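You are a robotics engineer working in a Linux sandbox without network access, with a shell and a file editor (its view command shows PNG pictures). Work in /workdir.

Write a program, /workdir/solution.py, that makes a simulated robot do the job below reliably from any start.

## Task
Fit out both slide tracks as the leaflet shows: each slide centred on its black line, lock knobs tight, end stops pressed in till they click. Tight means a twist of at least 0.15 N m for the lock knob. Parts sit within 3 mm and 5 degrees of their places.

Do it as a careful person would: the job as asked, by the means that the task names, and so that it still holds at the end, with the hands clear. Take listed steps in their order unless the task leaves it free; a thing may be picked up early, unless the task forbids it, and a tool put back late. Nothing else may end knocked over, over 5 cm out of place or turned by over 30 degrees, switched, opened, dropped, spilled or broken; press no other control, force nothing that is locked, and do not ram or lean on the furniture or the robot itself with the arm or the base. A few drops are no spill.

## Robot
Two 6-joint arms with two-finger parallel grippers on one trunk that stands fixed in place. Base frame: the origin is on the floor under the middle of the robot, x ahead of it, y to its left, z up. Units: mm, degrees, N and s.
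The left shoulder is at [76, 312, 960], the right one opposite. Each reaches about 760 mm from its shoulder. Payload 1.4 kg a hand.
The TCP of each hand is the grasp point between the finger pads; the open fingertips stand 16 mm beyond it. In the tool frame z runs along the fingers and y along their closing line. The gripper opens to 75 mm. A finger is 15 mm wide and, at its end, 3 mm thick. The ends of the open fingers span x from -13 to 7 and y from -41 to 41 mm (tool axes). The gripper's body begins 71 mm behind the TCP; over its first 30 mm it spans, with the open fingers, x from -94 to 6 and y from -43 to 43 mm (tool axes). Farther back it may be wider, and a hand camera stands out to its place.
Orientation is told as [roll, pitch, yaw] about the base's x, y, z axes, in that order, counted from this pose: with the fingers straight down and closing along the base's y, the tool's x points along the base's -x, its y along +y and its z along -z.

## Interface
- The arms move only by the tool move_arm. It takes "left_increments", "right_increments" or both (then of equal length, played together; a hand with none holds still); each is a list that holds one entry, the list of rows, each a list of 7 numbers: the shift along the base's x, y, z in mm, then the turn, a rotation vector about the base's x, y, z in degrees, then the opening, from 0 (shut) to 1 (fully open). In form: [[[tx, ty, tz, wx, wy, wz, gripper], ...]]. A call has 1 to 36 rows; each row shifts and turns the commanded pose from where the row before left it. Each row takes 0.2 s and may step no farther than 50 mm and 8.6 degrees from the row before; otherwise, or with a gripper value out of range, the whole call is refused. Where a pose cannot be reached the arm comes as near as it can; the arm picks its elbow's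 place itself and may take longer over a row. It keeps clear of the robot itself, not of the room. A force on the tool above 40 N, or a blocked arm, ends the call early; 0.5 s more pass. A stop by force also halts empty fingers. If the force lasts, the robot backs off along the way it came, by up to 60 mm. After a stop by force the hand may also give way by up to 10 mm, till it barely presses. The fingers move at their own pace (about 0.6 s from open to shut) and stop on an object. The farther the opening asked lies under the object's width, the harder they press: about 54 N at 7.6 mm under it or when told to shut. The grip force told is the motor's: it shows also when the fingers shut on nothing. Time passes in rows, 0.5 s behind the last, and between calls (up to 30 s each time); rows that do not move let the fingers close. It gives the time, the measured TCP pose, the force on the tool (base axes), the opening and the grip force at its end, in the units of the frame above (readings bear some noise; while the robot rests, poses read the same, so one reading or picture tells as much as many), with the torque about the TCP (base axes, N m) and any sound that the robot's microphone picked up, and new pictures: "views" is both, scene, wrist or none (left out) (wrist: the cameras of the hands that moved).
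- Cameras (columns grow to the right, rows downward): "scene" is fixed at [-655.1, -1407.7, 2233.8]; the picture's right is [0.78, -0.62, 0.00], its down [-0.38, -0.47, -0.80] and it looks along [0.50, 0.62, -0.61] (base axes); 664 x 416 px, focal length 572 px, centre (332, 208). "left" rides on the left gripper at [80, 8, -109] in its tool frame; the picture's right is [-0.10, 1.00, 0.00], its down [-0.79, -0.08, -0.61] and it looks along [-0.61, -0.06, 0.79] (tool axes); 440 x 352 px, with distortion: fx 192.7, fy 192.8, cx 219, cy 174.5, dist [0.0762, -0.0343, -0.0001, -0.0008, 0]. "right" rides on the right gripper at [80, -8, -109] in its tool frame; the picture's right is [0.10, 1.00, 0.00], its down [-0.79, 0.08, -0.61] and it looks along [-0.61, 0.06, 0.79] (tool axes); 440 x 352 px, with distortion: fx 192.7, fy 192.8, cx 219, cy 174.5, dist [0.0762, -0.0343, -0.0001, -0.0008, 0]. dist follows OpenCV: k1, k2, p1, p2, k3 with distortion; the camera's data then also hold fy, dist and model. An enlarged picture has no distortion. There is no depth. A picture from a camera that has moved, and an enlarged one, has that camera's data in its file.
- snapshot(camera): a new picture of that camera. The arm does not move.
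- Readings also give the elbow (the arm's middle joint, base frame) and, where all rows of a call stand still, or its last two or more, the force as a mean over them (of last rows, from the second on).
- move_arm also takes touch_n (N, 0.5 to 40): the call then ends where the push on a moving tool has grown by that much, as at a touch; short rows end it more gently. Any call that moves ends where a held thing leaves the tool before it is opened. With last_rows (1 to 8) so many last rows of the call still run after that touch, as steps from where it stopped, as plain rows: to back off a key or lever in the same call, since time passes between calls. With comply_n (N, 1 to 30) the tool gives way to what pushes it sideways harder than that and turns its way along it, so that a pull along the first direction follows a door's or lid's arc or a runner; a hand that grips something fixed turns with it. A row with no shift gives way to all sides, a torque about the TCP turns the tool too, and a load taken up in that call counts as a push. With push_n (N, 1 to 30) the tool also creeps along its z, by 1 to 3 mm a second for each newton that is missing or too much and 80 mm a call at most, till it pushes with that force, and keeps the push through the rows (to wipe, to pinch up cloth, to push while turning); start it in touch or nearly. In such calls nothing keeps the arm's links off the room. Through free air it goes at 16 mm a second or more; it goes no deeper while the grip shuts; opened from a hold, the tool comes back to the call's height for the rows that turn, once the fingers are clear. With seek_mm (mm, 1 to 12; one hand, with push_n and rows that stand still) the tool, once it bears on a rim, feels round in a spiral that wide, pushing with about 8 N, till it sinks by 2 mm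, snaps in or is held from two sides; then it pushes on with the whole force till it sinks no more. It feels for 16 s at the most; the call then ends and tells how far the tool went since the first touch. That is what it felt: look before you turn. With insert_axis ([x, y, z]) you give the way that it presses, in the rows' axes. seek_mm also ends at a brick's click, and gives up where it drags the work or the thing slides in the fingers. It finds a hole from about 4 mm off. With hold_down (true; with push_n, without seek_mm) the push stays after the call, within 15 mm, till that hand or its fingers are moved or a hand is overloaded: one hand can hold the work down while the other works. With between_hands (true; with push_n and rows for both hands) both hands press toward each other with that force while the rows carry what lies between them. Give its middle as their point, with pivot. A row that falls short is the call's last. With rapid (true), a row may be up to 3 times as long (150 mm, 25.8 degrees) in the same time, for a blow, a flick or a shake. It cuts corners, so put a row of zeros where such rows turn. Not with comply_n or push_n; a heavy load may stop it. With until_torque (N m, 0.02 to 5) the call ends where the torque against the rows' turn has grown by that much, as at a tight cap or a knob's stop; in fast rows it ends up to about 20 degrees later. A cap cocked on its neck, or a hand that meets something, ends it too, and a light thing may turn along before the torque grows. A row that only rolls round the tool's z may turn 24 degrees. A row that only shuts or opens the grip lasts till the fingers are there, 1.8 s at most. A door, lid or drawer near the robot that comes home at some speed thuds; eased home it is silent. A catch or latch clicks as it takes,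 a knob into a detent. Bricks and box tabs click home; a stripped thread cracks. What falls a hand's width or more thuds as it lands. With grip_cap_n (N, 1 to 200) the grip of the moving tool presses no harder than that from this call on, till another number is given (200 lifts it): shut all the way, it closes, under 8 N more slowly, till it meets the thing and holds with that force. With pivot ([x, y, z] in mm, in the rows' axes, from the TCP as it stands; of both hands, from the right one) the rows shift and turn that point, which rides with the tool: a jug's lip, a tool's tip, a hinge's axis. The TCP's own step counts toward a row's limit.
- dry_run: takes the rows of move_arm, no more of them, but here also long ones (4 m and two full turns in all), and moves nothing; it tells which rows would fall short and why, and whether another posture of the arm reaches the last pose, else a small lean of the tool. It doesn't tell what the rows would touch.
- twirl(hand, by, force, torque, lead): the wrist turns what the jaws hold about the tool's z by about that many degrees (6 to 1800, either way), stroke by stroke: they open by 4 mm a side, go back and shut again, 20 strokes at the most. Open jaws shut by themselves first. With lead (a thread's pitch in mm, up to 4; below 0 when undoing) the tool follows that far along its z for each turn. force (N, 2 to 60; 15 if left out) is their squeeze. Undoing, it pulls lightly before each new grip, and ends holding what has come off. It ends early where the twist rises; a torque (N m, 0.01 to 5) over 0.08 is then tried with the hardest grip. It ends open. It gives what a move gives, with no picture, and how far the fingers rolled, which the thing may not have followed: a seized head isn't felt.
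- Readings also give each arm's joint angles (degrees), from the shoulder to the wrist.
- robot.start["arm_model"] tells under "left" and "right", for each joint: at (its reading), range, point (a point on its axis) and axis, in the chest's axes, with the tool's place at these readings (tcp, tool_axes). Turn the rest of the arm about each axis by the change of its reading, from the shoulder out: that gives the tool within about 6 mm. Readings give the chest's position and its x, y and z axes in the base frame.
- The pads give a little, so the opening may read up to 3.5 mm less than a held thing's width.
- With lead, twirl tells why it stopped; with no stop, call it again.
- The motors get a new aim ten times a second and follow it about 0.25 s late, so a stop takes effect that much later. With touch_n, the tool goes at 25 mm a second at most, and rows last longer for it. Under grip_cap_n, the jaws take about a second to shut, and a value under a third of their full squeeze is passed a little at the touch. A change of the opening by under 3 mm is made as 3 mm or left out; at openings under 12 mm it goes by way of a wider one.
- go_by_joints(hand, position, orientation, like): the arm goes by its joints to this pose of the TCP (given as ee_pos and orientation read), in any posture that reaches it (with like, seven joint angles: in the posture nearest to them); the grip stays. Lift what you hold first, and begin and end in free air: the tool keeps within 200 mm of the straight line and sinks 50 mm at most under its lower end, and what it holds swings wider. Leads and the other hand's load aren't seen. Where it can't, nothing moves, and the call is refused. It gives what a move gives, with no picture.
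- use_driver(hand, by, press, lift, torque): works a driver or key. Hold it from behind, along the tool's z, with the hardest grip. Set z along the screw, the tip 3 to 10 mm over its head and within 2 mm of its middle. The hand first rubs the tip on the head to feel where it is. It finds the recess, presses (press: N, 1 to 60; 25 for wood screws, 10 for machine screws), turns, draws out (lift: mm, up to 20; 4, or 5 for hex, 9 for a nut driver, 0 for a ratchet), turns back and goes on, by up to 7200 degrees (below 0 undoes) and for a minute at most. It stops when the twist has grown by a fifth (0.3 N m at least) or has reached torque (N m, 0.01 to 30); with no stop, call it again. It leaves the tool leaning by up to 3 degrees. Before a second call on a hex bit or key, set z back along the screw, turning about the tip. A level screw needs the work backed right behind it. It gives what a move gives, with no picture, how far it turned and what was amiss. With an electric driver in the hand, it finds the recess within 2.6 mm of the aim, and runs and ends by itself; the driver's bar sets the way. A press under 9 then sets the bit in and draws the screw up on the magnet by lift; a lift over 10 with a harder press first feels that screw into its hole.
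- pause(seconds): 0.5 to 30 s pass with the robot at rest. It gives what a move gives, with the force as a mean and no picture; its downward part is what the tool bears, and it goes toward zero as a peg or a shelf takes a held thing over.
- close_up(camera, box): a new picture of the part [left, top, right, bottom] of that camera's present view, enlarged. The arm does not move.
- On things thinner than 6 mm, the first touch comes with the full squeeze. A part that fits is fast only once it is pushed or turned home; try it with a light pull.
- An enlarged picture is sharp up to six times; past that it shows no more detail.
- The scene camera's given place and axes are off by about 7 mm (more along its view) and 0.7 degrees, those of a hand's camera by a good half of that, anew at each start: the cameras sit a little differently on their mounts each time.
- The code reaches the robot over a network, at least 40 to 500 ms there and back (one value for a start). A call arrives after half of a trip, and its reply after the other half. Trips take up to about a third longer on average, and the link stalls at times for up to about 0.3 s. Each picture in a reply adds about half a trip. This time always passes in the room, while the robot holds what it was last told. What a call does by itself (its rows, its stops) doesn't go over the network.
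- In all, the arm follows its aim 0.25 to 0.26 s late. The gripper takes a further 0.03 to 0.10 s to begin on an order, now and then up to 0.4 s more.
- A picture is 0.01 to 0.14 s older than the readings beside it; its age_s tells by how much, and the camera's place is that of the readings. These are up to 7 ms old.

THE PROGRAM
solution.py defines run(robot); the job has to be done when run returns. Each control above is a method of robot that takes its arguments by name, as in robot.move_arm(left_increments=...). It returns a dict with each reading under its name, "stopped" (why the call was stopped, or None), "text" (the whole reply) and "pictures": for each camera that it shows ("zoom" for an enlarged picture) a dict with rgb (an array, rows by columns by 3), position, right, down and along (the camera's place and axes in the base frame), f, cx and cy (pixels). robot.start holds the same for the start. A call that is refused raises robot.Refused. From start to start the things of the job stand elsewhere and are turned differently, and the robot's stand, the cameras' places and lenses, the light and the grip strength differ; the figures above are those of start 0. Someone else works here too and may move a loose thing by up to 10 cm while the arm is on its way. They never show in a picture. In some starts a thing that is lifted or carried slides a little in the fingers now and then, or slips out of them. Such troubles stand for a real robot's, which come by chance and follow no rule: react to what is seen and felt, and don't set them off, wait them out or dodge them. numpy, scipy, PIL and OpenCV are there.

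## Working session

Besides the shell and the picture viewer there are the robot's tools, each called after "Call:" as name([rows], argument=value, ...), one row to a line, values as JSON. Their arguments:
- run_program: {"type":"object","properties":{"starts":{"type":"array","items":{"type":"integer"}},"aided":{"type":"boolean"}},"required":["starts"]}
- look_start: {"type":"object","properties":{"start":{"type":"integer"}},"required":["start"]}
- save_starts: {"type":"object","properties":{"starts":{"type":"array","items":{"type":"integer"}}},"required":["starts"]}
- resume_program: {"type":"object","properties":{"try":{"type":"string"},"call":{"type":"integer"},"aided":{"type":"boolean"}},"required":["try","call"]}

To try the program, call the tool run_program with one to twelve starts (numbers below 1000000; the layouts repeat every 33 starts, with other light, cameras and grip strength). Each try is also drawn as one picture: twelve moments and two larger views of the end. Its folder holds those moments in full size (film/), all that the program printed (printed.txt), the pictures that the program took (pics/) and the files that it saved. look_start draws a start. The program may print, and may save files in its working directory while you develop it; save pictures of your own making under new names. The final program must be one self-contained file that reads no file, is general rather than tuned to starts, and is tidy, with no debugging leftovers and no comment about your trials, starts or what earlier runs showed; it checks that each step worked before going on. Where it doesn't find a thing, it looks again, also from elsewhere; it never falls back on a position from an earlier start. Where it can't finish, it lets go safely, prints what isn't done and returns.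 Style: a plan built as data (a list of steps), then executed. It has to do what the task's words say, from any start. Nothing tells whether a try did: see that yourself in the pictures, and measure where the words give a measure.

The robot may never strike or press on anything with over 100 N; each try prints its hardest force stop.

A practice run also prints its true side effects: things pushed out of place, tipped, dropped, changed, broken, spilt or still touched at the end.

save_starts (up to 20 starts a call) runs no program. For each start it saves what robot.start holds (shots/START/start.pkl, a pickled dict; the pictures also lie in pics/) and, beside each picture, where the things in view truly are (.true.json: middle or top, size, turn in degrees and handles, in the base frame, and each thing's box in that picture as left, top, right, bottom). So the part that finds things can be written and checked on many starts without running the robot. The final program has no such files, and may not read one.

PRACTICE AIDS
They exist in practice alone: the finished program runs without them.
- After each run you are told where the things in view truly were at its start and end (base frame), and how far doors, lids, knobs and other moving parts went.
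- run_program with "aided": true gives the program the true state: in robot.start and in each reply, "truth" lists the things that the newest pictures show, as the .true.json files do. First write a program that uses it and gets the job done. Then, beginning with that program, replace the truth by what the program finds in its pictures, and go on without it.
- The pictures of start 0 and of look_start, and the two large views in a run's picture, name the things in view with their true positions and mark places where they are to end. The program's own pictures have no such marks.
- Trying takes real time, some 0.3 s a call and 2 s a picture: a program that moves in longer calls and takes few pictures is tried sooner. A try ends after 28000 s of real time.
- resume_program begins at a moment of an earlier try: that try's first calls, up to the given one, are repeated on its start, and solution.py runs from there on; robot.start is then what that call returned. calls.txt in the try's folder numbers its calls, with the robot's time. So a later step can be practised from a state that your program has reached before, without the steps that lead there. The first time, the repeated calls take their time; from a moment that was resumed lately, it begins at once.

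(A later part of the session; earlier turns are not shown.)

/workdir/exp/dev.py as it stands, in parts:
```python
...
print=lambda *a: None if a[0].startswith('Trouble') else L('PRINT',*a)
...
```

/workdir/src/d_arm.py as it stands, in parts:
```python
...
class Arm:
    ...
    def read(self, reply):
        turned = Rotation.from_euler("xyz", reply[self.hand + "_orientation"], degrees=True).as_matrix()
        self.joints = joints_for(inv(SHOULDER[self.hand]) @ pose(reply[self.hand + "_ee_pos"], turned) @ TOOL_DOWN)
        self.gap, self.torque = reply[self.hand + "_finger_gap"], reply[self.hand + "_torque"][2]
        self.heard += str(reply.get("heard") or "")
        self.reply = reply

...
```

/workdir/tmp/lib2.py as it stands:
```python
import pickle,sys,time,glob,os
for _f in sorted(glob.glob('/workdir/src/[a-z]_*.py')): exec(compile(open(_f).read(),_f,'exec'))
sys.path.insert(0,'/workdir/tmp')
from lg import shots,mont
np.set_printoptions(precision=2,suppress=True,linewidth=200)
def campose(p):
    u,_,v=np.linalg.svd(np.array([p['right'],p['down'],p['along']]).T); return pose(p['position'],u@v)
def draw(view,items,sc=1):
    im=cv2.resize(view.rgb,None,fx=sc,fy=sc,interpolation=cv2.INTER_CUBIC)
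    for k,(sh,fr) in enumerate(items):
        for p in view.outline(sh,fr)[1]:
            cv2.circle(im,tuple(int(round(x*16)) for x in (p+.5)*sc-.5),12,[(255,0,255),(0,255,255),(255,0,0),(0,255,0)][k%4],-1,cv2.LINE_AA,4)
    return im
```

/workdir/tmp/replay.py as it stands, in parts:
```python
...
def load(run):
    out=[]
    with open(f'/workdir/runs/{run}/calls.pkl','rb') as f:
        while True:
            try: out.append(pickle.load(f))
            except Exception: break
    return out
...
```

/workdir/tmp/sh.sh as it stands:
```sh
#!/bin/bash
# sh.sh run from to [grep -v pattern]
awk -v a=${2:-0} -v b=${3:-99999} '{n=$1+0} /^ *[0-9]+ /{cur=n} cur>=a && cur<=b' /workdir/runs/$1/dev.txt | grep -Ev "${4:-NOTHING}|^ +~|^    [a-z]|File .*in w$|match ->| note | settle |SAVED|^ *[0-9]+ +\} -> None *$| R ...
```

```bash
cd /workdir && W=170 bash tmp/sh.sh 040_start99 135 215
```

```text
 136 loc left True <end stop [47.5 128.6 1.9][0 0 90.9]> last 0.81/165 TRUTH d[-0.5 0.6 0.5] yaw 91.0 tilt 0
 137 dr l dp[0.1 0.5 0.6] at[43.1 128.5 47.6] F[0.5, 0.1, 1.1] gap0.0
 138 dr l dp[-2.9 0.4 -1.3] at[40.1 128.4 39.6] F[-1.2, 0.4, 3.8] gap0.0
 139 >> {'heard': 'snap'}
 139 dr l dp[-1.1 1.1 0.1] at[41.9 129.1 41] F[-2.2, 1.2, -0.3] gap0.0
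 140 dr l dp[0.3 0.1 -3.6] at[42.3 129.1 82.4] F[-0.7, 0.0, -1.2] gap0.0
 140 STEP press an end stop into the lettered end of the starboard track 
 140 PLAN <end stop [-146.2 243.5 -11.6][0 0 126.1]> left w 24 o 38 lean 15 > 15 to [-48 128 7.4][0 0 90] True 0.1s
 140 pick <end stop [-146.2 243.5 -11.6][0 0 126.1]> Carry { 
 141 grip 38.00 -> True gap 38.1 force 0.0 at[42.8 129 86]
 142 dr l dp[-2.3 -0.7 -1.5] at[-150.4 241.5 58.1] F[3.2, -0.9, -1.1] gap38.1
 143 loc left True <end stop [-147.4 246.4 -12.1][0 0 127.1]> last 0.79/179 TRUTH d[-1.4 2.4 0.5] yaw -54.0 tilt 0
 144 dr l dp[-0.5 0.2 -1.4] at[-149.7 245.2 34.8] F[0.4, -1.4, 1.5] gap38.1
 145 dr l dp[-0.1 -0.5 -0.9] at[-149.3 244.5 13.3] F[0.4, -0.4, 0.2] gap38.1
 146 grip 0 -> True gap 23.1 force 54.1 at[-149.4 244.1 13.3]
 147 dr l dp[-0.5 0.3 -0.6] at[-149.9 244.5 57.7] F[0.0, -0.2, -1.0] gap23.1
 148 see_load left otherwise=() -> True [4.9 0.1 25.4][-117.6 -117.7 18.9] -> [-148.6 245.9 32.1][1.8 3.3 127.1] last 0.71/106 TRUTH d[-0.1 2.2 0.7] yaw -53.0 tilt 0
 149 dr l dp[-1 -0.5 -0.6] at[-52.2 127.5 62.5] F[-4.1, 2.9, 0.2] gap23.1
 151 see_load left View -> True [5.8 0.3 24.2][-117.5 -117.7 19.4] -> [-50.3 128 38.8][0.2 0.2 90.1] last 0.87/108 TRUTH d[-0.2 1 1.4] yaw -90.0 tilt 3
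 151 straddle left [-48 128 7.4][0 0 90] { 
 152 dr l dp[-0.1 0 -1.5] at[-59.5 127.9 42.5] F[3.7, -1.4, -0.4] gap23.1
 153 dr l dp[-0.2 0.4 -1] at[-59.6 128.3 41] F[-1.3, 0.8, -0.6] gap23.1
 154 >> {'stopped': 'stopped in row 11 (left hand): the force on the tool passed its limit at 40 N (the readings are from after the stop);
 155 drive -> False l dp[-4.5 -0.1 2.8] at[-54.6 127.8 33.7] F[0.0, -0.6, 0.4] gap23.1
 157 see_load left View -> True [6.2 0.3 23.6][-118.5 -118.5 17.8] -> [-49.6 126.3 9.6][-9.4 -8.9 89.5] last 0.80/106 TRUTH d[-1.9 0.4 0.9] yaw -90.0 tilt 14
 158 dr l dp[-1 0.8 -1.4] at[-55.7 128.7 48.3] F[-0.7, -0.3, -1.0] gap23.1
 159 dr l dp[-0.7 0.4 -0.2] at[-58.7 128.3 43.7] F[-2.3, 1.4, 0.7] gap23.1
 160 dr l dp[0.5 -0.8 1.5] at[-57.5 127.1 43.3] F[-1.5, 1.2, 0.9] gap23.1
 161 dr l dp[0.6 -0.1 1.2] at[-57.4 127.9 43.1] F[0.6, 0.0, 0.6] gap23.1
 162 >> {'stopped': 'stopped in row 10 (left hand): the force on the tool passed its limit at 40 N (the readings are from after the stop);
 163 drive -> False l dp[-5.1 0.1 3.4] at[-53.9 128 33.7] F[-0.3, -0.5, -0.5] gap23.1
 165 see_load left View -> True [6.2 0.2 23.6][-118.7 -118.4 17.6] -> [-49.4 126.3 9.5][-8.5 -7.7 89.6] last 0.78/107 TRUTH d[-1.5 1.4 0.9] yaw -90.0 tilt 12
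 166 dr l dp[-0.7 0.9 -0.7] at[-55.1 128.9 49] F[-0.3, 0.4, -2.2] gap23.1
 167 dr l dp[-0.8 0.5 0.2] at[-58.8 128.4 44.1] F[0.1, 0.1, 1.3] gap23.1
 168 dr l dp[-2 1.2 -1.2] at[-60 129.1 40.7] F[-2.7, 1.6, 0.6] gap23.1
 169 dr l dp[1.3 -0.5 1] at[-56.8 127.4 42.9] F[1.2, -0.1, -0.1] gap23.1
 171 dr l dp[-1.2 0.6 0] at[-50 128.5 30.4] F[3.1, -1.5, 0.1] gap23.1
 173 see_load left View -> True [6.8 0.3 23.4][-117.4 -116.7 20.2] -> [-50 128.1 5.6][2.4 1.8 89.8] last 0.86/109 TRUTH d[-1.4 1 1.2] yaw -91.0 tilt 2
 173 find_hole left [-48 128 7.4][0 0 90] { 
 174 dr l dp[-1.7 0.6 -1.3] at[-51 128.5 31.4] F[3.6, -2.1, -1.5] gap23.1
 175 grip 25.20 -> True gap 24.9 force 0.1 at[-51 128.5 31.4]
 177 loc left True <end stop [-50.7 128.7 2.6][0 0 90.5]> last 0.81/147 TRUTH d[-2.7 0.7 1.2] yaw -90.0 tilt 0
 178 grip 34.00 -> True gap 33.9 force 0.1 at[-50.1 128.3 31.5]
 179 dr l dp[-1.3 1.2 -1.1] at[-51.4 129.5 60.4] F[-0.1, 0.1, -1.0] gap33.9
 181 loc left True <end stop [-47.9 128.1 0.9][0 0 90.3]> last 0.71/167 TRUTH d[0.1 0.1 -0.5] yaw -90.0 tilt 0
 181 press <end stop [-47.9 128.1 0.9][0 0 90.3]> -48.00 128.00 { 
 181 cheapest -> (left,[0 -2.3 41.6][-119.3 119.3 15.7]) lean 15
 182 grip 0 -> True gap 0.0 force 41.0 at[-51.4 128.6 60.4]
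 183 dr l dp[-1.4 0.7 0.3] at[-47.7 128.7 61.9] F[-3.8, 1.6, 0.0] gap0.0
 185 loc left True <end stop [-47.9 128.1 0.7][0 0 89.7]> last 0.84/163 TRUTH d[0.1 0.1 -0.7] yaw -90.0 tilt 0
 186 dr l dp[0.6 0.3 1.1] at[-45.7 128.3 48.7] F[0.3, 0.1, 0.7] gap0.0
 187 dr l dp[-2.2 -0.7 -0.3] at[-48.6 127.3 41.3] F[1.4, -0.8, 3.7] gap0.0
 188 >> {'heard': 'snap'}
 188 dr l dp[-1.6 0.5 0.7] at[-48 128.5 42.3] F[-3.6, 1.0, -1.4] gap0.0
 189 dr l dp[0.2 0.6 0.2] at[-47.8 129.1 87.4] F[2.9, -1.6, -1.2] gap0.0
 189 STEP slide a snap slide onto the port track 
 189 PLAN <snap slide [-132.7 -297.1 -10.8][0 0 169.3]> right w 32 o 46 lean 30 > 30 to [48 -182 0][0 0 90] True 0.1s
 189 pick <snap slide [-132.7 -297.1 -10.8][0 0 169.3]> Carry { 
 190 dr l dp[-1.7 -1.5 1.7] at[-341 456.2 242.3] F[0.3, -0.4, 0.8] gap0.0
 191 grip 46.00 -> True gap 46.2 force 0.0 at[-339.3 -461.3 245.9]
 192 dr r dp[4.8 0 -0.3] at[-128.7 -301.5 56.2] F[-4.3, 0.4, 1.3] gap46.2
 193 loc right True <snap slide [-132.2 -296.8 -10.6][0 0 169.2]> last 0.93/281 TRUTH d[0.8 -0.8 1.9] yaw 169.0 tilt 0
 194 dr r dp[2.5 -1.3 0] at[-130.5 -302.6 33.7] F[0.7, -0.1, 0.7] gap46.2
 195 dr r dp[3.2 0.8 0.1] at[-129.8 -300.4 11.8] F[0.4, 0.9, 1.1] gap46.2
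 196 dr r dp[2.1 -0.3 0] at[-130.9 -301.5 11.6] F[1.6, -1.0, -0.1] gap46.2
 197 dr r dp[2.3 -0.1 0] at[-130.7 -301.3 11.6] F[-0.5, -0.6, -0.4] gap46.2
 198 dr r dp[2.4 -0.4 0.2] at[-130.6 -301.6 11.9] F[0.8, 0.5, -1.1] gap46.2
 199 grip 0 -> True gap 30.9 force 54.0 at[-130.4 -301.3 11.9]
 200 dr r dp[1 0 -1.6] at[-129.4 -301.4 55.3] F[0.0, 0.5, -2.3] gap30.9
 201 see_load right otherwise=() -> True [9.2 -0.1 20.3][-110.1 -110.3 30.1] -> [-128.3 -298.9 33.4][0.7 0.3 169] last 0.90/192 TRUTH d[-0.2 -1.9 1.9] yaw 169.0 tilt 1
 201 put_down right [48 -182 0][0 0 90] tolerance=1.20 { 
 202 dr r dp[1.7 0.6 1.8] at[47.3 -181.1 54] F[-4.2, -2.0, 0.3] gap30.9
 204 see_load right View -> True [8.9 -0.1 20.7][-110.8 -111.2 29.4] -> [49.9 -181.1 29.8][-0.4 -1.6 90] last 0.80/192 TRUTH d[-0.4 -0.2 0.3] yaw 90.0 tilt 1
 205 dr r dp[3.1 0.9 2.9] at[48.8 -180.9 30.3] F[-3.6, -1.1, 0.9] gap30.9
 206 dr r dp[3.4 -0.1 2.2] at[49 -181.8 29.6] F[1.6, 1.2, -0.1] gap30.9
 207 dr r dp[0.8 0.4 1.1] at[46.5 -181.3 28.5] F[0.4, 0.6, 0.2] gap30.9
 208 dr r dp[1.2 -0.7 1] at[46.9 -182.4 22.4] F[-1.9, -0.3, 1.3] gap30.9
 209 grip 44.90 -> True gap 45.0 force 0.2 at[48.7 -181.5 22.2]
 210 dr r dp[0.7 -0.7 -5.3] at[49.4 -182.2 61.9] F[-0.5, -0.1, -1.9] gap45.0
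 212 loc right True <snap slide [51 -181.2 0.1][0 0 90.3]> last 0.88/233 TRUTH d[0 -0.2 0.6] yaw 90.0 tilt 0
 212 enter <snap slide [51 -181.2 0.1][0 0 90.3]> 48.00 { 
 212 cheapest -> (right,[-25.8 -4.5 22.7][-111.1 117.6 42.7]) lean 32
 213 grip 60.00 -> True gap 60.0 force 0.1 at[49.5 -179.7 62.9]
 214 dr r dp[0.9 0.9 -3.8] at[47.4 -176.4 64.9] F[2.8, 0.8, 0.1] gap60.0
```

```bash
cd /workdir && grep -n "passed its limit" runs/0*/dev.txt | cut -c1-420 | tail -20; Q=1 W=260 bash tmp/sh.sh 040_start99 151 172; cat runs/040_start99/printed.txt | tail -20; sed -n 150,172p runs/040_start99/calls.txt | cut -c1-300
```

```text
runs/027_start1/dev.txt:797: 428      >> move_arm {'stopped': 'stopped in row 9 (right hand): the force on the tool passed its limit at 40 N (the readings are from after the stop); the commanded pose is now the measured one', 'stopped in row 9 (right hand)': 'the force on the tool passed its limit at 40 N (the readings are from after the stop); the commanded pose is now the measured one'}
runs/027_start1/dev.txt:799: 429    put_down RAISED Trouble('the right arm was stopped on its way: stopped in row 9 (right hand): the force on the tool passed its limit at 40 N (the readings are from after the stop); the commanded pose is now the measured one')
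runs/027_start1/dev.txt:800: 429   set_aside RAISED Trouble('the right arm was stopped on its way: stopped in row 9 (right hand): the force on the tool passed its limit at 40 N (the readings are from after the stop); the commanded pose is now the measured one')
runs/027_start1/dev.txt:801: 429  recover RAISED Trouble('the right arm was stopped on its way: stopped in row 9 (right hand): the force on the tool passed its limit at 40 N (the readings are from after the stop); the commanded pose is now the measured one')
runs/027_start1/dev.txt:802: 429  TROUBLE Trouble('the right arm was stopped on its way: stopped in row 9 (right hand): the force on the tool passed its limit at 40 N (the readings are from after the stop); the commanded pose is now the measured one')
runs/027_start1/dev.txt:817: 437    >> move_arm {'stopped': 'stopped in row 9 (right hand): the force on the tool passed its limit at 40 N (the readings are from after the stop); the commanded pose is now the measured one', 'stopped in row 9 (right hand)': 'the force on the tool passed its limit at 40 N (the readings are from after the stop); the commanded pose is now the measured one'}
runs/027_start1/dev.txt:819: 438  put_down RAISED Trouble('the right arm was stopped on its way: stopped in row 9 (right hand): the force on the tool passed its limit at 40 N (the readings are from after the stop); the commanded pose is now the measured one')
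runs/027_start1/dev.txt:820: 438  TROUBLE Trouble('the right arm was stopped on its way: stopped in row 9 (right hand): the force on the tool passed its limit at 40 N (the readings are from after the stop); the commanded pose is now the measured one')
runs/027_start1/dev.txt:821: 438  PRINT Trouble with 'slide a hinge car onto the port track': the right arm was stopped on its way: stopped in row 9 (right hand): the force on the tool passed its limit at 40 N (the readings are from after the stop); the commanded pose is now the measured one
runs/028_start5/dev.txt:187: 102    >> {'stopped': 'stopped in row 13 (left hand): the force on the tool passed its limit at 40 N (the readings are from after the stop);
runs/028_start5/dev.txt:189: 103  straddle RAISED Trouble('the left arm was stopped: stopped in row 13 (left hand): the force on the tool passed its limit at 40 N (the readings are from after the stop); the commanded pose is now the measured one')
runs/028_start5/dev.txt:190: 103  TROUBLE Trouble('the left arm was stopped: stopped in row 13 (left hand): the force on the tool passed its limit at 40 
runs/035_start19/dev.txt:940: 601     >> {'stopped': 'stopped in row 5 (left hand): the force on the tool passed its limit at 40 N (the readings are from after the stop); 
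runs/035_start19/dev.txt:942: 602   put_down RAISED Trouble('the left arm was stopped: stopped in row 5 (left hand): the force on the tool passed its limit at 40 N (the readings are from after the stop); the commanded pose is now the measured one')
runs/035_start19/dev.txt:943: 602  insert RAISED Trouble('the left arm was stopped: stopped in row 5 (left hand): the force on the tool passed its limit at 40 N (the readings are from after the stop); the commanded pose is now the measured one')
runs/035_start19/dev.txt:944: 602  TROUBLE Trouble('the left arm was stopped: stopped in row 5 (left hand): the force on the tool passed its limit at 40  
runs/037_start36/dev.txt:725: 423      >> {'stopped': 'stopped in row 1 (right hand): the force on the tool passed its limit at 40 N (the readings are from after the stop);
runs/037_start49/dev.txt:824: 498      >> {'stopped': 'stopped in row 1 (right hand): the force on the tool passed its limit at 40 N (the readings are from after the stop);
runs/040_start99/dev.txt:265: 154    >> {'stopped': 'stopped in row 11 (left hand): the force on the tool passed its limit at 40 N (the readings are from after the stop);
runs/040_start99/dev.txt:274: 162    >> {'stopped': 'stopped in row 10 (left hand): the force on the tool passed its limit at 40 N (the readings are from after the stop);
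 151 see_load left View -> True [5.8 0.3 24.2][-117.5 -117.7 19.4] -> [-50.3 128 38.8][0.2 0.2 90.1] last 0.87/108 TRUTH d[-0.2 1 1.4] yaw -90.0 tilt 3
 151 straddle left [-48 128 7.4][0 0 90] { 
 152 dr l q[-24 41 95 18 -12 -24] dp[-0.1 0 -1.5] at[-59.5 127.9 42.5] F[3.7, -1.4, -0.4] gap23.1
 153 dr l q[-24 41 95 17 -13 -24] dp[-0.2 0.4 -1] at[-59.6 128.3 41] F[-1.3, 0.8, -0.6] gap23.1
 154 >> {'stopped': 'stopped in row 11 (left hand): the force on the tool passed its limit at 40 N (the readings are from after the stop);
 155 drive -> False l q[-24 42 94 17 -13 -24] dp[-4.5 -0.1 2.8] at[-54.6 127.8 33.7] F[0.0, -0.6, 0.4] gap23.1
 157 see_load left View -> True [6.2 0.3 23.6][-118.5 -118.5 17.8] -> [-49.6 126.3 9.6][-9.4 -8.9 89.5] last 0.80/106 TRUTH d[-1.9 0.4 0.9] yaw -90.0 tilt 14
 158 dr l q[-24 40 94 19 -13 -24] dp[-1 0.8 -1.4] at[-55.7 128.7 48.3] F[-0.7, -0.3, -1.0] gap23.1
 159 dr l q[-24 41 93 21 -12 -24] dp[-0.7 0.4 -0.2] at[-58.7 128.3 43.7] F[-2.3, 1.4, 0.7] gap23.1
 160 dr l q[-24 42 93 20 -12 -24] dp[0.5 -0.8 1.5] at[-57.5 127.1 43.3] F[-1.5, 1.2, 0.9] gap23.1
 161 dr l q[-24 41 93 20 -12 -24] dp[0.6 -0.1 1.2] at[-57.4 127.9 43.1] F[0.6, 0.0, 0.6] gap23.1
 162 >> {'stopped': 'stopped in row 10 (left hand): the force on the tool passed its limit at 40 N (the readings are from after the stop);
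 163 drive -> False l q[-24 43 92 19 -12 -24] dp[-5.1 0.1 3.4] at[-53.9 128 33.7] F[-0.3, -0.5, -0.5] gap23.1
 165 see_load left View -> True [6.2 0.2 23.6][-118.7 -118.4 17.6] -> [-49.4 126.3 9.5][-8.5 -7.7 89.6] last 0.78/107 TRUTH d[-1.5 1.4 0.9] yaw -90.0 tilt 12
 166 dr l q[-24 41 92 22 -12 -24] dp[-0.7 0.9 -0.7] at[-55.1 128.9 49] F[-0.3, 0.4, -2.2] gap23.1
 167 dr l q[-24 41 93 21 -12 -23] dp[-0.8 0.5 0.2] at[-58.8 128.4 44.1] F[0.1, 0.1, 1.3] gap23.1
 168 dr l q[-24 42 93 21 -12 -24] dp[-2 1.2 -1.2] at[-60 129.1 40.7] F[-2.7, 1.6, 0.6] gap23.1
 169 dr l q[-24 42 93 21 -12 -23] dp[1.3 -0.5 1] at[-56.8 127.4 42.9] F[1.2, -0.1, -0.1] gap23.1
 171 dr l q[-22 52 75 38 -8 -23] dp[-1.2 0.6 0] at[-50 128.5 30.4] F[3.1, -1.5, 0.1] gap23.1
150 209.6 s close_up
151 209.7 s close_up
152 212.2 s move_arm
153 213.6 s move_arm
154 216.2 s move_arm
155 216.9 s go_by_joints
156 217.0 s close_up
157 217.1 s close_up
158 219.1 s move_arm
159 220.8 s move_arm
160 221.8 s move_arm
161 223.2 s move_arm
162 225.6 s move_arm
163 226.4 s go_by_joints
164 226.4 s close_up
165 226.5 s close_up
166 228.6 s move_arm
167 230.1 s move_arm
168 231.1 s move_arm
169 232.5 s move_arm
170 240.2 s move_arm
171 241.2 s move_arm
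172 241.3 s close_up
```

```bash
cd /workdir && cat tmp/dv.py; cat exp/dev.py | head -150
```

```text
exec(open('/workdir/tmp/lib2.py').read())
from replay import *
os.chdir('/workdir/tmp'); exec(open('/workdir/exp/dev.py').read())
def parts_room(arm,t,q,gap,margin=0):
    out=[]; oh=Terrain.headroom
    def h(s,p,r,m=0):
        v=oh(s,p,r,m); out.append(round(float(v.min()))); return v
    Terrain.headroom=h; arm.headroom(t,np.atleast_2d(q),gap,margin=margin); Terrain.headroom=oh; return out
import builtins; print=builtins.print


# ======================= development wrapper =======================
import pickle, time, os, functools, traceback, sys
np.set_printoptions(precision=2, suppress=True, linewidth=220)
_LOG = open('dev.txt', 'w'); _T0 = time.time(); _DEPTH = [0]
def L(*a):
    _LOG.write(f'{_REC.n:4d} ' + ' ' * _DEPTH[0] + ' ' + ' '.join(str(x) for x in a) + '\n'); _LOG.flush()
class Rec:
    def __init__(s): s.n = 0; s.robot = None; s.truth = None
    def attach(s, robot):
        s.robot = robot; s.start = robot.start; s.Refused = robot.Refused; s.f = open('calls.pkl', 'wb'); s.truth = robot.start.get('truth')
        s.dump('start', {}, robot.start); return s
    def dump(s, name, kw, rep):
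        r = dict(rep)
        if 'pictures' in r: r['pictures'] = {k: {**p, 'rgb': cv2.imencode('.png', np.ascontiguousarray(p['rgb']), [cv2.IMWRITE_PNG_COMPRESSION, 1])[1]} for k, p in r['pictures'].items()}
        pickle.dump((s.n, name, kw, r), s.f); s.f.flush()
    def __getattr__(s, name):
        fn = getattr(s.robot, name)
        def call(**kw):
            try: rep = fn(**kw)
            except s.Refused as e:
                L('REFUSED', name, e); raise
            s.n += 1; s.dump(name, kw, rep); s.truth = rep.get('truth', s.truth)
            odd = {k: v for k, v in rep.items() if 'of its own' not in k and not k.startswith(('left_', 'right_', 'chest', 'left joints', 'right joints')) and k not in ('text', 'time_s', 'pictures', 'truth', 'stops so far') and v is not None}
            if odd: L('>>', str({k: v for k, v in odd.items() if not k.startswith('stopped in')})[:130])
            return rep
        return call
_REC = Rec()
def _s(v):
    if isinstance(v, Fit): return f'Fit({v.score:.2f},{v.count},{_s(v.frame)})'
    if isinstance(v, Part): return f'<{v.kind.name} {_s(v.frame)}>'
    if isinstance(v, Kind): return v.name
    if isinstance(v, Arm): return v.hand
    if isinstance(v, np.ndarray):
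        if v.shape == (4, 4): return f'{v[:3, 3].round(1)}{rotvec(v).round(1)}'
        return str(v.round(1)) if v.size <= 8 else f'arr{v.shape}'
    if isinstance(v, (list, tuple)): return '(' + ','.join(_s(x) for x in v[:4]) + (f',..{len(v)}' if len(v) > 4 else '') + ')'
    if isinstance(v, float): return f'{v:.2f}'
    if isinstance(v, (int, str, bool, np.bool_)) or v is None: return str(v)
    return type(v).__name__
def trace(cls, name, enter=False, post=None, args=True):
    fn = getattr(cls, name)
    @functools.wraps(fn)
    def w(self, *a, **k):
        head = name + (' ' + ' '.join(_s(x) for x in a) + ''.join(f' {n}={_s(x)}' for n, x in k.items()) if args else '')
        if enter: L(head + ' {', f'[real {time.time() - _T0:.0f}]')
        _DEPTH[0] += 1
        try: r = fn(self, *a, **k)
        except Exception as e:
            _DEPTH[0] -= 1; L(name, 'RAISED', repr(e)); raise
        _DEPTH[0] -= 1
        L('}' if enter else head, '->', _s(r), post(self, r, *a, **k) if post else '')
        return r
    setattr(cls, name, w)
def _drive(s, r, path, *a, **k):
    return f"{s.hand[0]} t{s.reply['time_s']} n{len(path)} q{s.joints.round(0)} dq{s.joints - path[-1]} dp{(s.tool[:3, 3] - s.frames(path[-1])[-1][:3, 3]).round(1)} at{s.tool[:3, 3].round(1)} F{s.reply[s.hand + '_contact_force']} gap{s.gap} T{s.torque}"
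trace(Arm, 'drive', post=_drive, args=False)
trace(Arm, 'grip', post=lambda s, r, *a, **k: f"gap {s.gap} force {s.reply[s.hand + '_finger_force']} at{s.tool[:3, 3].round(1)}")
trace(Arm, 'find_fingers', post=lambda s, r: offset(s.told_mount, s.mount))
trace(Bench, 'note', post=lambda s, r, arm, *a: f'mend at tool {difference(inv(arm.mend) @ arm.tool, arm.tool)}')
trace(Bench, 'see_leaflet', args=False, post=lambda s, r, *a: f'{s.leaflet_merit:.2f} {_s(s.leaflet[1])}')
trace(Bench, 'calibrate', True, post=lambda s, r, arm: f'{arm.errors} deck {_s(inv(s.deck))}')
trace(Bench, 'match', args=False, post=lambda s, r, arm, view, kind, *a, **k: kind.name)
trace(Bench, 'identify', post=lambda s, r, *a: _truth(s, r) if r else ''); trace(Bench, 'survey', True)
trace(Hands, 'pick', True); trace(Hands, 'put_down', True); trace(Hands, 'locate', post=lambda s, r, arm, part, *a, **k: _s(part) + _truth(s, part))
trace(Hands, 'see_load', post=lambda s, r, arm, *a, **k: _s(arm.held) + ' -> ' + _s(arm.tool @ arm.held) + _truth(s, Part(arm.load.kind, arm.tool @ arm.held)))
trace(Hands, 'lose'); trace(Arm, 'settle', args=False)
_plan = plan_carry
def plan_carry(b, part, *a, **k):
    t = time.time(); c = _plan(b, part, *a, **k)
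    if c is None: L('PLAN none', _s(part)); return c
    L('PLAN', _s(part), c.arm.hand, 'w', c.width, 'o', round(c.opening), 'lean', _lean(part.frame @ c.pick), '>', _lean(c.target @ c.grip), 'to', _s(c.target), c.final, f'{time.time() - t:.1f}s')
    return c
def _lean(t): return round(math.degrees(math.acos(np.clip(-t[2, 2], -1, 1))))
_fs = fit_shape
def fit_shape(views, shape, *a, **k):
    f = _fs(views, shape, *a, **k); _LAST[0] = f; return f
_LAST = [None]
_BC={0:(560,0),1:(560,-50),2:(510,100),3:(510,-100),4:(510,-100),8:(510,-100),16:(510,-100),5:(460,-150),6:(510,0),11:(510,0),7:(510,100),9:(510,100),10:(510,100),12:(460,-50),14:(460,100),15:(460,0),17:(460,0),19:(410,-200),13:(460,50),18:(510,-100)}
def _truth(b, part):
    s = f' last {_LAST[0].score:.2f}/{_LAST[0].count}'
    if not _REC.truth: return s
    c = np.array([*_BC[int(getattr(_REC.robot, '__dict__', {}).get('run', os.getcwd()).split('start')[-1]) % 33], 752])
    ts = [t for t in _REC.truth if t['name'] in part.kind.name]
    if not ts: return s
    t = min(ts, key=lambda t: norm(np.array(t['centre']) - c - part.middle))
    return s + f" TRUTH d{(part.middle - np.array(t['centre']) + c).round(1)} yaw {t['yaw']} tilt {t['tilt']}"
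class _P(pickle.Pickler):
    def persistent_id(s, o):
        if o is _REC or isinstance(o, Rec): return '_REC'
        if isinstance(o, (Kind, Shape)): return next((n for n, v in globals().items() if v is o), None)
class _U(pickle.Unpickler):
    def persistent_load(s, n): return globals()[n]
    def find_class(s, m, n): return globals()[n] if n in globals() and isinstance(globals()[n], type) else super().find_class(m, n)
def _flat(o): return {k: v for k, v in o.__dict__.items()}
def save(b, note='', **extra):
    ix = lambda lst, o: next((i for i, x in enumerate(lst) if x is o), None)
    arms = [{**_flat(a), 'load': ix(b.parts, a.load), 'reply': {k: v for k, v in a.reply.items() if k != 'pictures'}} for a in b.arms]
    st = {**_flat(b), 'arms': arms, 'parts': [_flat(p) for p in b.parts], 'busy': ix(b.arms, b.busy), 'shunned': []}
    with open(f'state_{_REC.n}.pkl', 'wb') as f: _P(f).dump((st, extra))
    L('SAVED', note, f'[real {time.time() - _T0:.0f}]')
def restore(cls, run, n):
    st, extra = _U(open(f'/workdir/runs/{run}/state_{n}.pkl', 'rb')).load(); _REC.n = n
    b = cls.__new__(cls); b.__dict__.update(st); b.parts = [Part(**p) for p in st['parts']]; b.arms = []
    for d in st['arms']:
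        a = Arm.__new__(Arm); a.__dict__.update(d); a.load = None if d['load'] is None else b.parts[d['load']]; b.arms.append(a)
    b.busy = None if st['busy'] is None else b.arms[st['busy']]
    return b, extra
for _n in ('straddle','find_hole','press','insert','twist','tighten','recover','set_aside','rake'): trace(Fitter, _n, True)
trace(Fitter,'plan_twist',post=lambda s,r,*a: f'lean {_lean(r[1][0])}')
trace(Fitter,'enter',True); trace(Fitter,'cheapest',args=False,post=lambda s,r,*a: f'lean {_lean(r[1])}')
_co=carry_out
def carry_out(robot,fitter,step):
    L('STEP',step.text,f'[real {time.time() - _T0:.0f}]'); save(fitter,'before step',step=PLAN.index(step)); return _co(robot,fitter,step)
_at=attempt
def attempt(robot,action,*a):
    t=_at(robot,action,*a)
    if t is not None: L('TROUBLE',repr(t)[:110],'' if isinstance(t,Trouble) else ''.join(traceback.format_exception(t)))
    return t
print=lambda *a: None if a[0].startswith('Trouble') else L('PRINT',*a)
_run=run
def run(robot):
    try: _run(_REC.attach(robot))
    except Exception: L('CRASH',traceback.format_exc())
    L('END',f'[real {time.time() - _T0:.0f}]')
def go_on(robot,runname,n,steps=None):
    _REC.attach(robot); b,ex=restore(Fitter,runname,n)
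    try:
        for step in ([PLAN[i] for i in steps] if steps else PLAN[ex['step']:]):
            if not carry_out(_REC,b,step): L('FAILED'); break
        save(b,'end',step=len(PLAN))
    except Exception: L('CRASH',traceback.format_exc())
    L('END',f'[real {time.time() - _T0:.0f}]')
trace(Fitter, 'push', True); trace(Fitter, 'plan_push', post=lambda s, r, *a: f'lean {_lean(r[1])}')
```

```bash
cd /workdir && cat > tmp/q1.py <<'EOF'
exec(open('/workdir/tmp/dv.py').read())
calls=load('040_start99')
print(type(calls))
for n in (154,162,170):
    c=calls[n]
    kw=c[2] if len(c)==4 else c[1]
    rep=c[-1]
    rows=np.array(kw['left_increments'][0])
    print(n, len(rows)); print(np.cumsum(rows[:,:6],0).round(1)[:16]); print(rep['text'][:700])
EOF
python tmp/q1.py 2>&1 | tail -90; cat tmp/replay.py | head -30
```

```text
left_torque: [0.03, -0.01, 0.03]
left_finger_gap: 23.1
left_finger_force: 53.9
left_joint angles: [23.8, 42.3, 0.0, 94.4, 16.7, 102.6, 23.6]
left_elbow: [241.1, 220.0, 1155.1]
right_ee_pos: [218.9, -459.9, 997.5]
right_orientation: [-0.2, -11.0, -45.1]
right_contact_force: [-0.3, 0.2, -1.1]
right_torque: [0.02, 0.02, 0.01]
right_finger_gap: 0.0
right_finger_force: 41.6
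right_joint angles: [-45.0, -10.6, 0.0, 109.3, 70.3, 90.2, 0.1]
right_elbow: [40.0, -280.0, 1220.1]
left joints allow a turn about the tool's z of: [140.0, -90.0]
chest position: [-0.0, 0.1, 959.9]
chest 
162 36
[[ -2.    0.2  -4.9   0.2   0.2   0. ]
 [ -4.    0.4  -9.8   0.4   0.5   0. ]
 [ -6.    0.7 -14.6   0.7   0.7   0. ]
 [ -8.1   1.  -19.5   0.9   1.   -0. ]
 [ -3.    0.7 -17.4   0.7   0.3   0. ]
 [  2.1   0.4 -15.4   0.5  -0.4   0.1]
 [  7.2   0.1 -13.3   0.3  -1.1   0.1]
 [ 12.3  -0.1 -11.1   0.1  -1.7   0.1]
 [ 17.3  -0.2  -8.9  -0.1  -2.4   0.2]
 [ 22.4  -0.3  -6.7  -0.3  -3.1   0.2]
 [ 21.9  -2.3  -6.6  -0.3  -3.3   1.9]
 [ 21.4  -4.3  -6.4  -0.3  -3.5   3.7]
 [ 22.1  -3.5  -4.3  -0.4  -3.7   2.1]
 [ 22.8  -2.6  -2.2  -0.5  -3.9   0.5]
 [ 23.5  -1.7   0.   -0.5  -4.2  -1.2]
 [ 24.2  -0.7   2.2  -0.6  -4.5  -2.8]]
time_s: 225.6
left_ee_pos: [507.9, 123.0, 785.4]
left_orientation: [-0.1, -27.6, 2.7]
left_contact_force: [0.4, -0.6, 0.5]
left_torque: [0.03, 0.06, 0.0]
left_finger_gap: 23.1
left_finger_force: 54.2
left_joint angles: [23.6, 43.2, 0.0, 92.2, 19.4, 101.8, 23.6]
left_elbow: [244.1, 220.0, 1152.1]
right_ee_pos: [218.9, -459.9, 997.5]
right_orientation: [-0.2, -11.0, -45.1]
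right_contact_force: [-0.6, 0.5, 0.2]
right_torque: [-0.02, -0.03, -0.04]
right_finger_gap: 0.0
right_finger_force: 41.8
right_joint angles: [-45.0, -10.6, 0.0, 109.3, 70.3, 90.2, 0.1]
right_elbow: [40.0, -280.0, 1220.1]
left joints allow a turn about the tool's z of: [140.0, -90.0]
chest position: [-0.0, 0.1, 959.9]
chest a
170 36
[[ -2.5   1.1  -5.3   0.1   0.6   0.1]
 [ -5.    2.3 -10.5   0.2   1.2   0.3]
 [ -7.5   3.5 -15.7   0.3   1.7   0.4]
 [-10.2   4.7 -20.9   0.4   2.3   0.6]
 [-12.8   5.9 -26.    0.6   2.9   0.7]
 [ -7.8   5.5 -24.    0.4   2.2   0.8]
 [ -2.7   5.2 -22.    0.3   1.5   0.8]
 [  2.3   4.9 -19.9   0.2   0.8   0.8]
 [  7.3   4.7 -17.8   0.    0.1   0.9]
 [ 12.3   4.5 -15.7  -0.1  -0.6   0.9]
 [ 17.3   4.4 -13.5  -0.2  -1.3   0.9]
 [ 16.8   2.4 -13.3  -0.2  -1.5   2.6]
 [ 16.3   0.4 -13.2  -0.3  -1.7   4.4]
 [ 17.    1.2 -11.   -0.4  -1.9   2.8]
 [ 17.8   2.1  -8.7  -0.4  -2.2   1.2]
 [ 18.6   2.9  -6.5  -0.5  -2.4  -0.5]]
time_s: 240.2
left_ee_pos: [511.7, 124.6, 781.8]
left_orientation: [1.2, -17.4, 1.7]
left_contact_force: [-3.2, 1.2, -0.3]
left_torque: [-0.03, -0.07, 0.03]
left_finger_gap: 23.1
left_finger_force: 53.7
left_joint angles: [22.0, 51.6, 0.0, 75.2, 37.6, 98.0, 22.8]
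left_elbow: [271.0, 214.8, 1124.1]
right_ee_pos: [219.0, -459.8, 997.5]
right_orientation: [-0.2, -11.0, -45.0]
right_contact_force: [-0.6, -0.1, -0.2]
right_torque: [-0.01, 0.01, 0.02]
right_finger_gap: 0.0
right_finger_force: 41.6
right_joint angles: [-45.0, -10.5, 0.0, 109.3, 70.3, 90.2, 0.1]
right_elbow: [40.0, -280.0, 1220.1]
left joints allow a turn about the tool's z of: [140.0, -90.0]
chest position: [-0.0, 0.1, 959.9]
chest
import pickle, cv2, numpy as np
def load(run):
    out=[]
    with open(f'/workdir/runs/{run}/calls.pkl','rb') as f:
        while True:
            try: out.append(pickle.load(f))
            except Exception: break
    return out
def decode(rep):
    r=dict(rep)
    if 'pictures' in r: r['pictures']={k:{**p,'rgb':cv2.imdecode(p['rgb'],cv2.IMREAD_UNCHANGED)} for k,p in r['pictures'].items()}
    return r
class End(Exception): pass
class Fake:
    class Refused(Exception): pass
    def __init__(s,run,upto=10**9):
        s.run=run; s.calls=load(run); s.start=decode(s.calls[0][3]); s.i=0; s.upto=upto
    def __getattr__(s,name):
        def call(**kw):
            s.i+=1
            if s.i>=len(s.calls) or s.i>s.upto: raise End()
            n,nm,k,r=s.calls[s.i]
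            assert nm==name,(s.i,nm,name)
            return decode(r)
        return call
def pics(run,ns,out,cols=3,scale=1):
    c=load(run); ims=[]
    for n in ns:
        r=decode(c[n][3])
        for k,p in r.get('pictures',{}).items():
```

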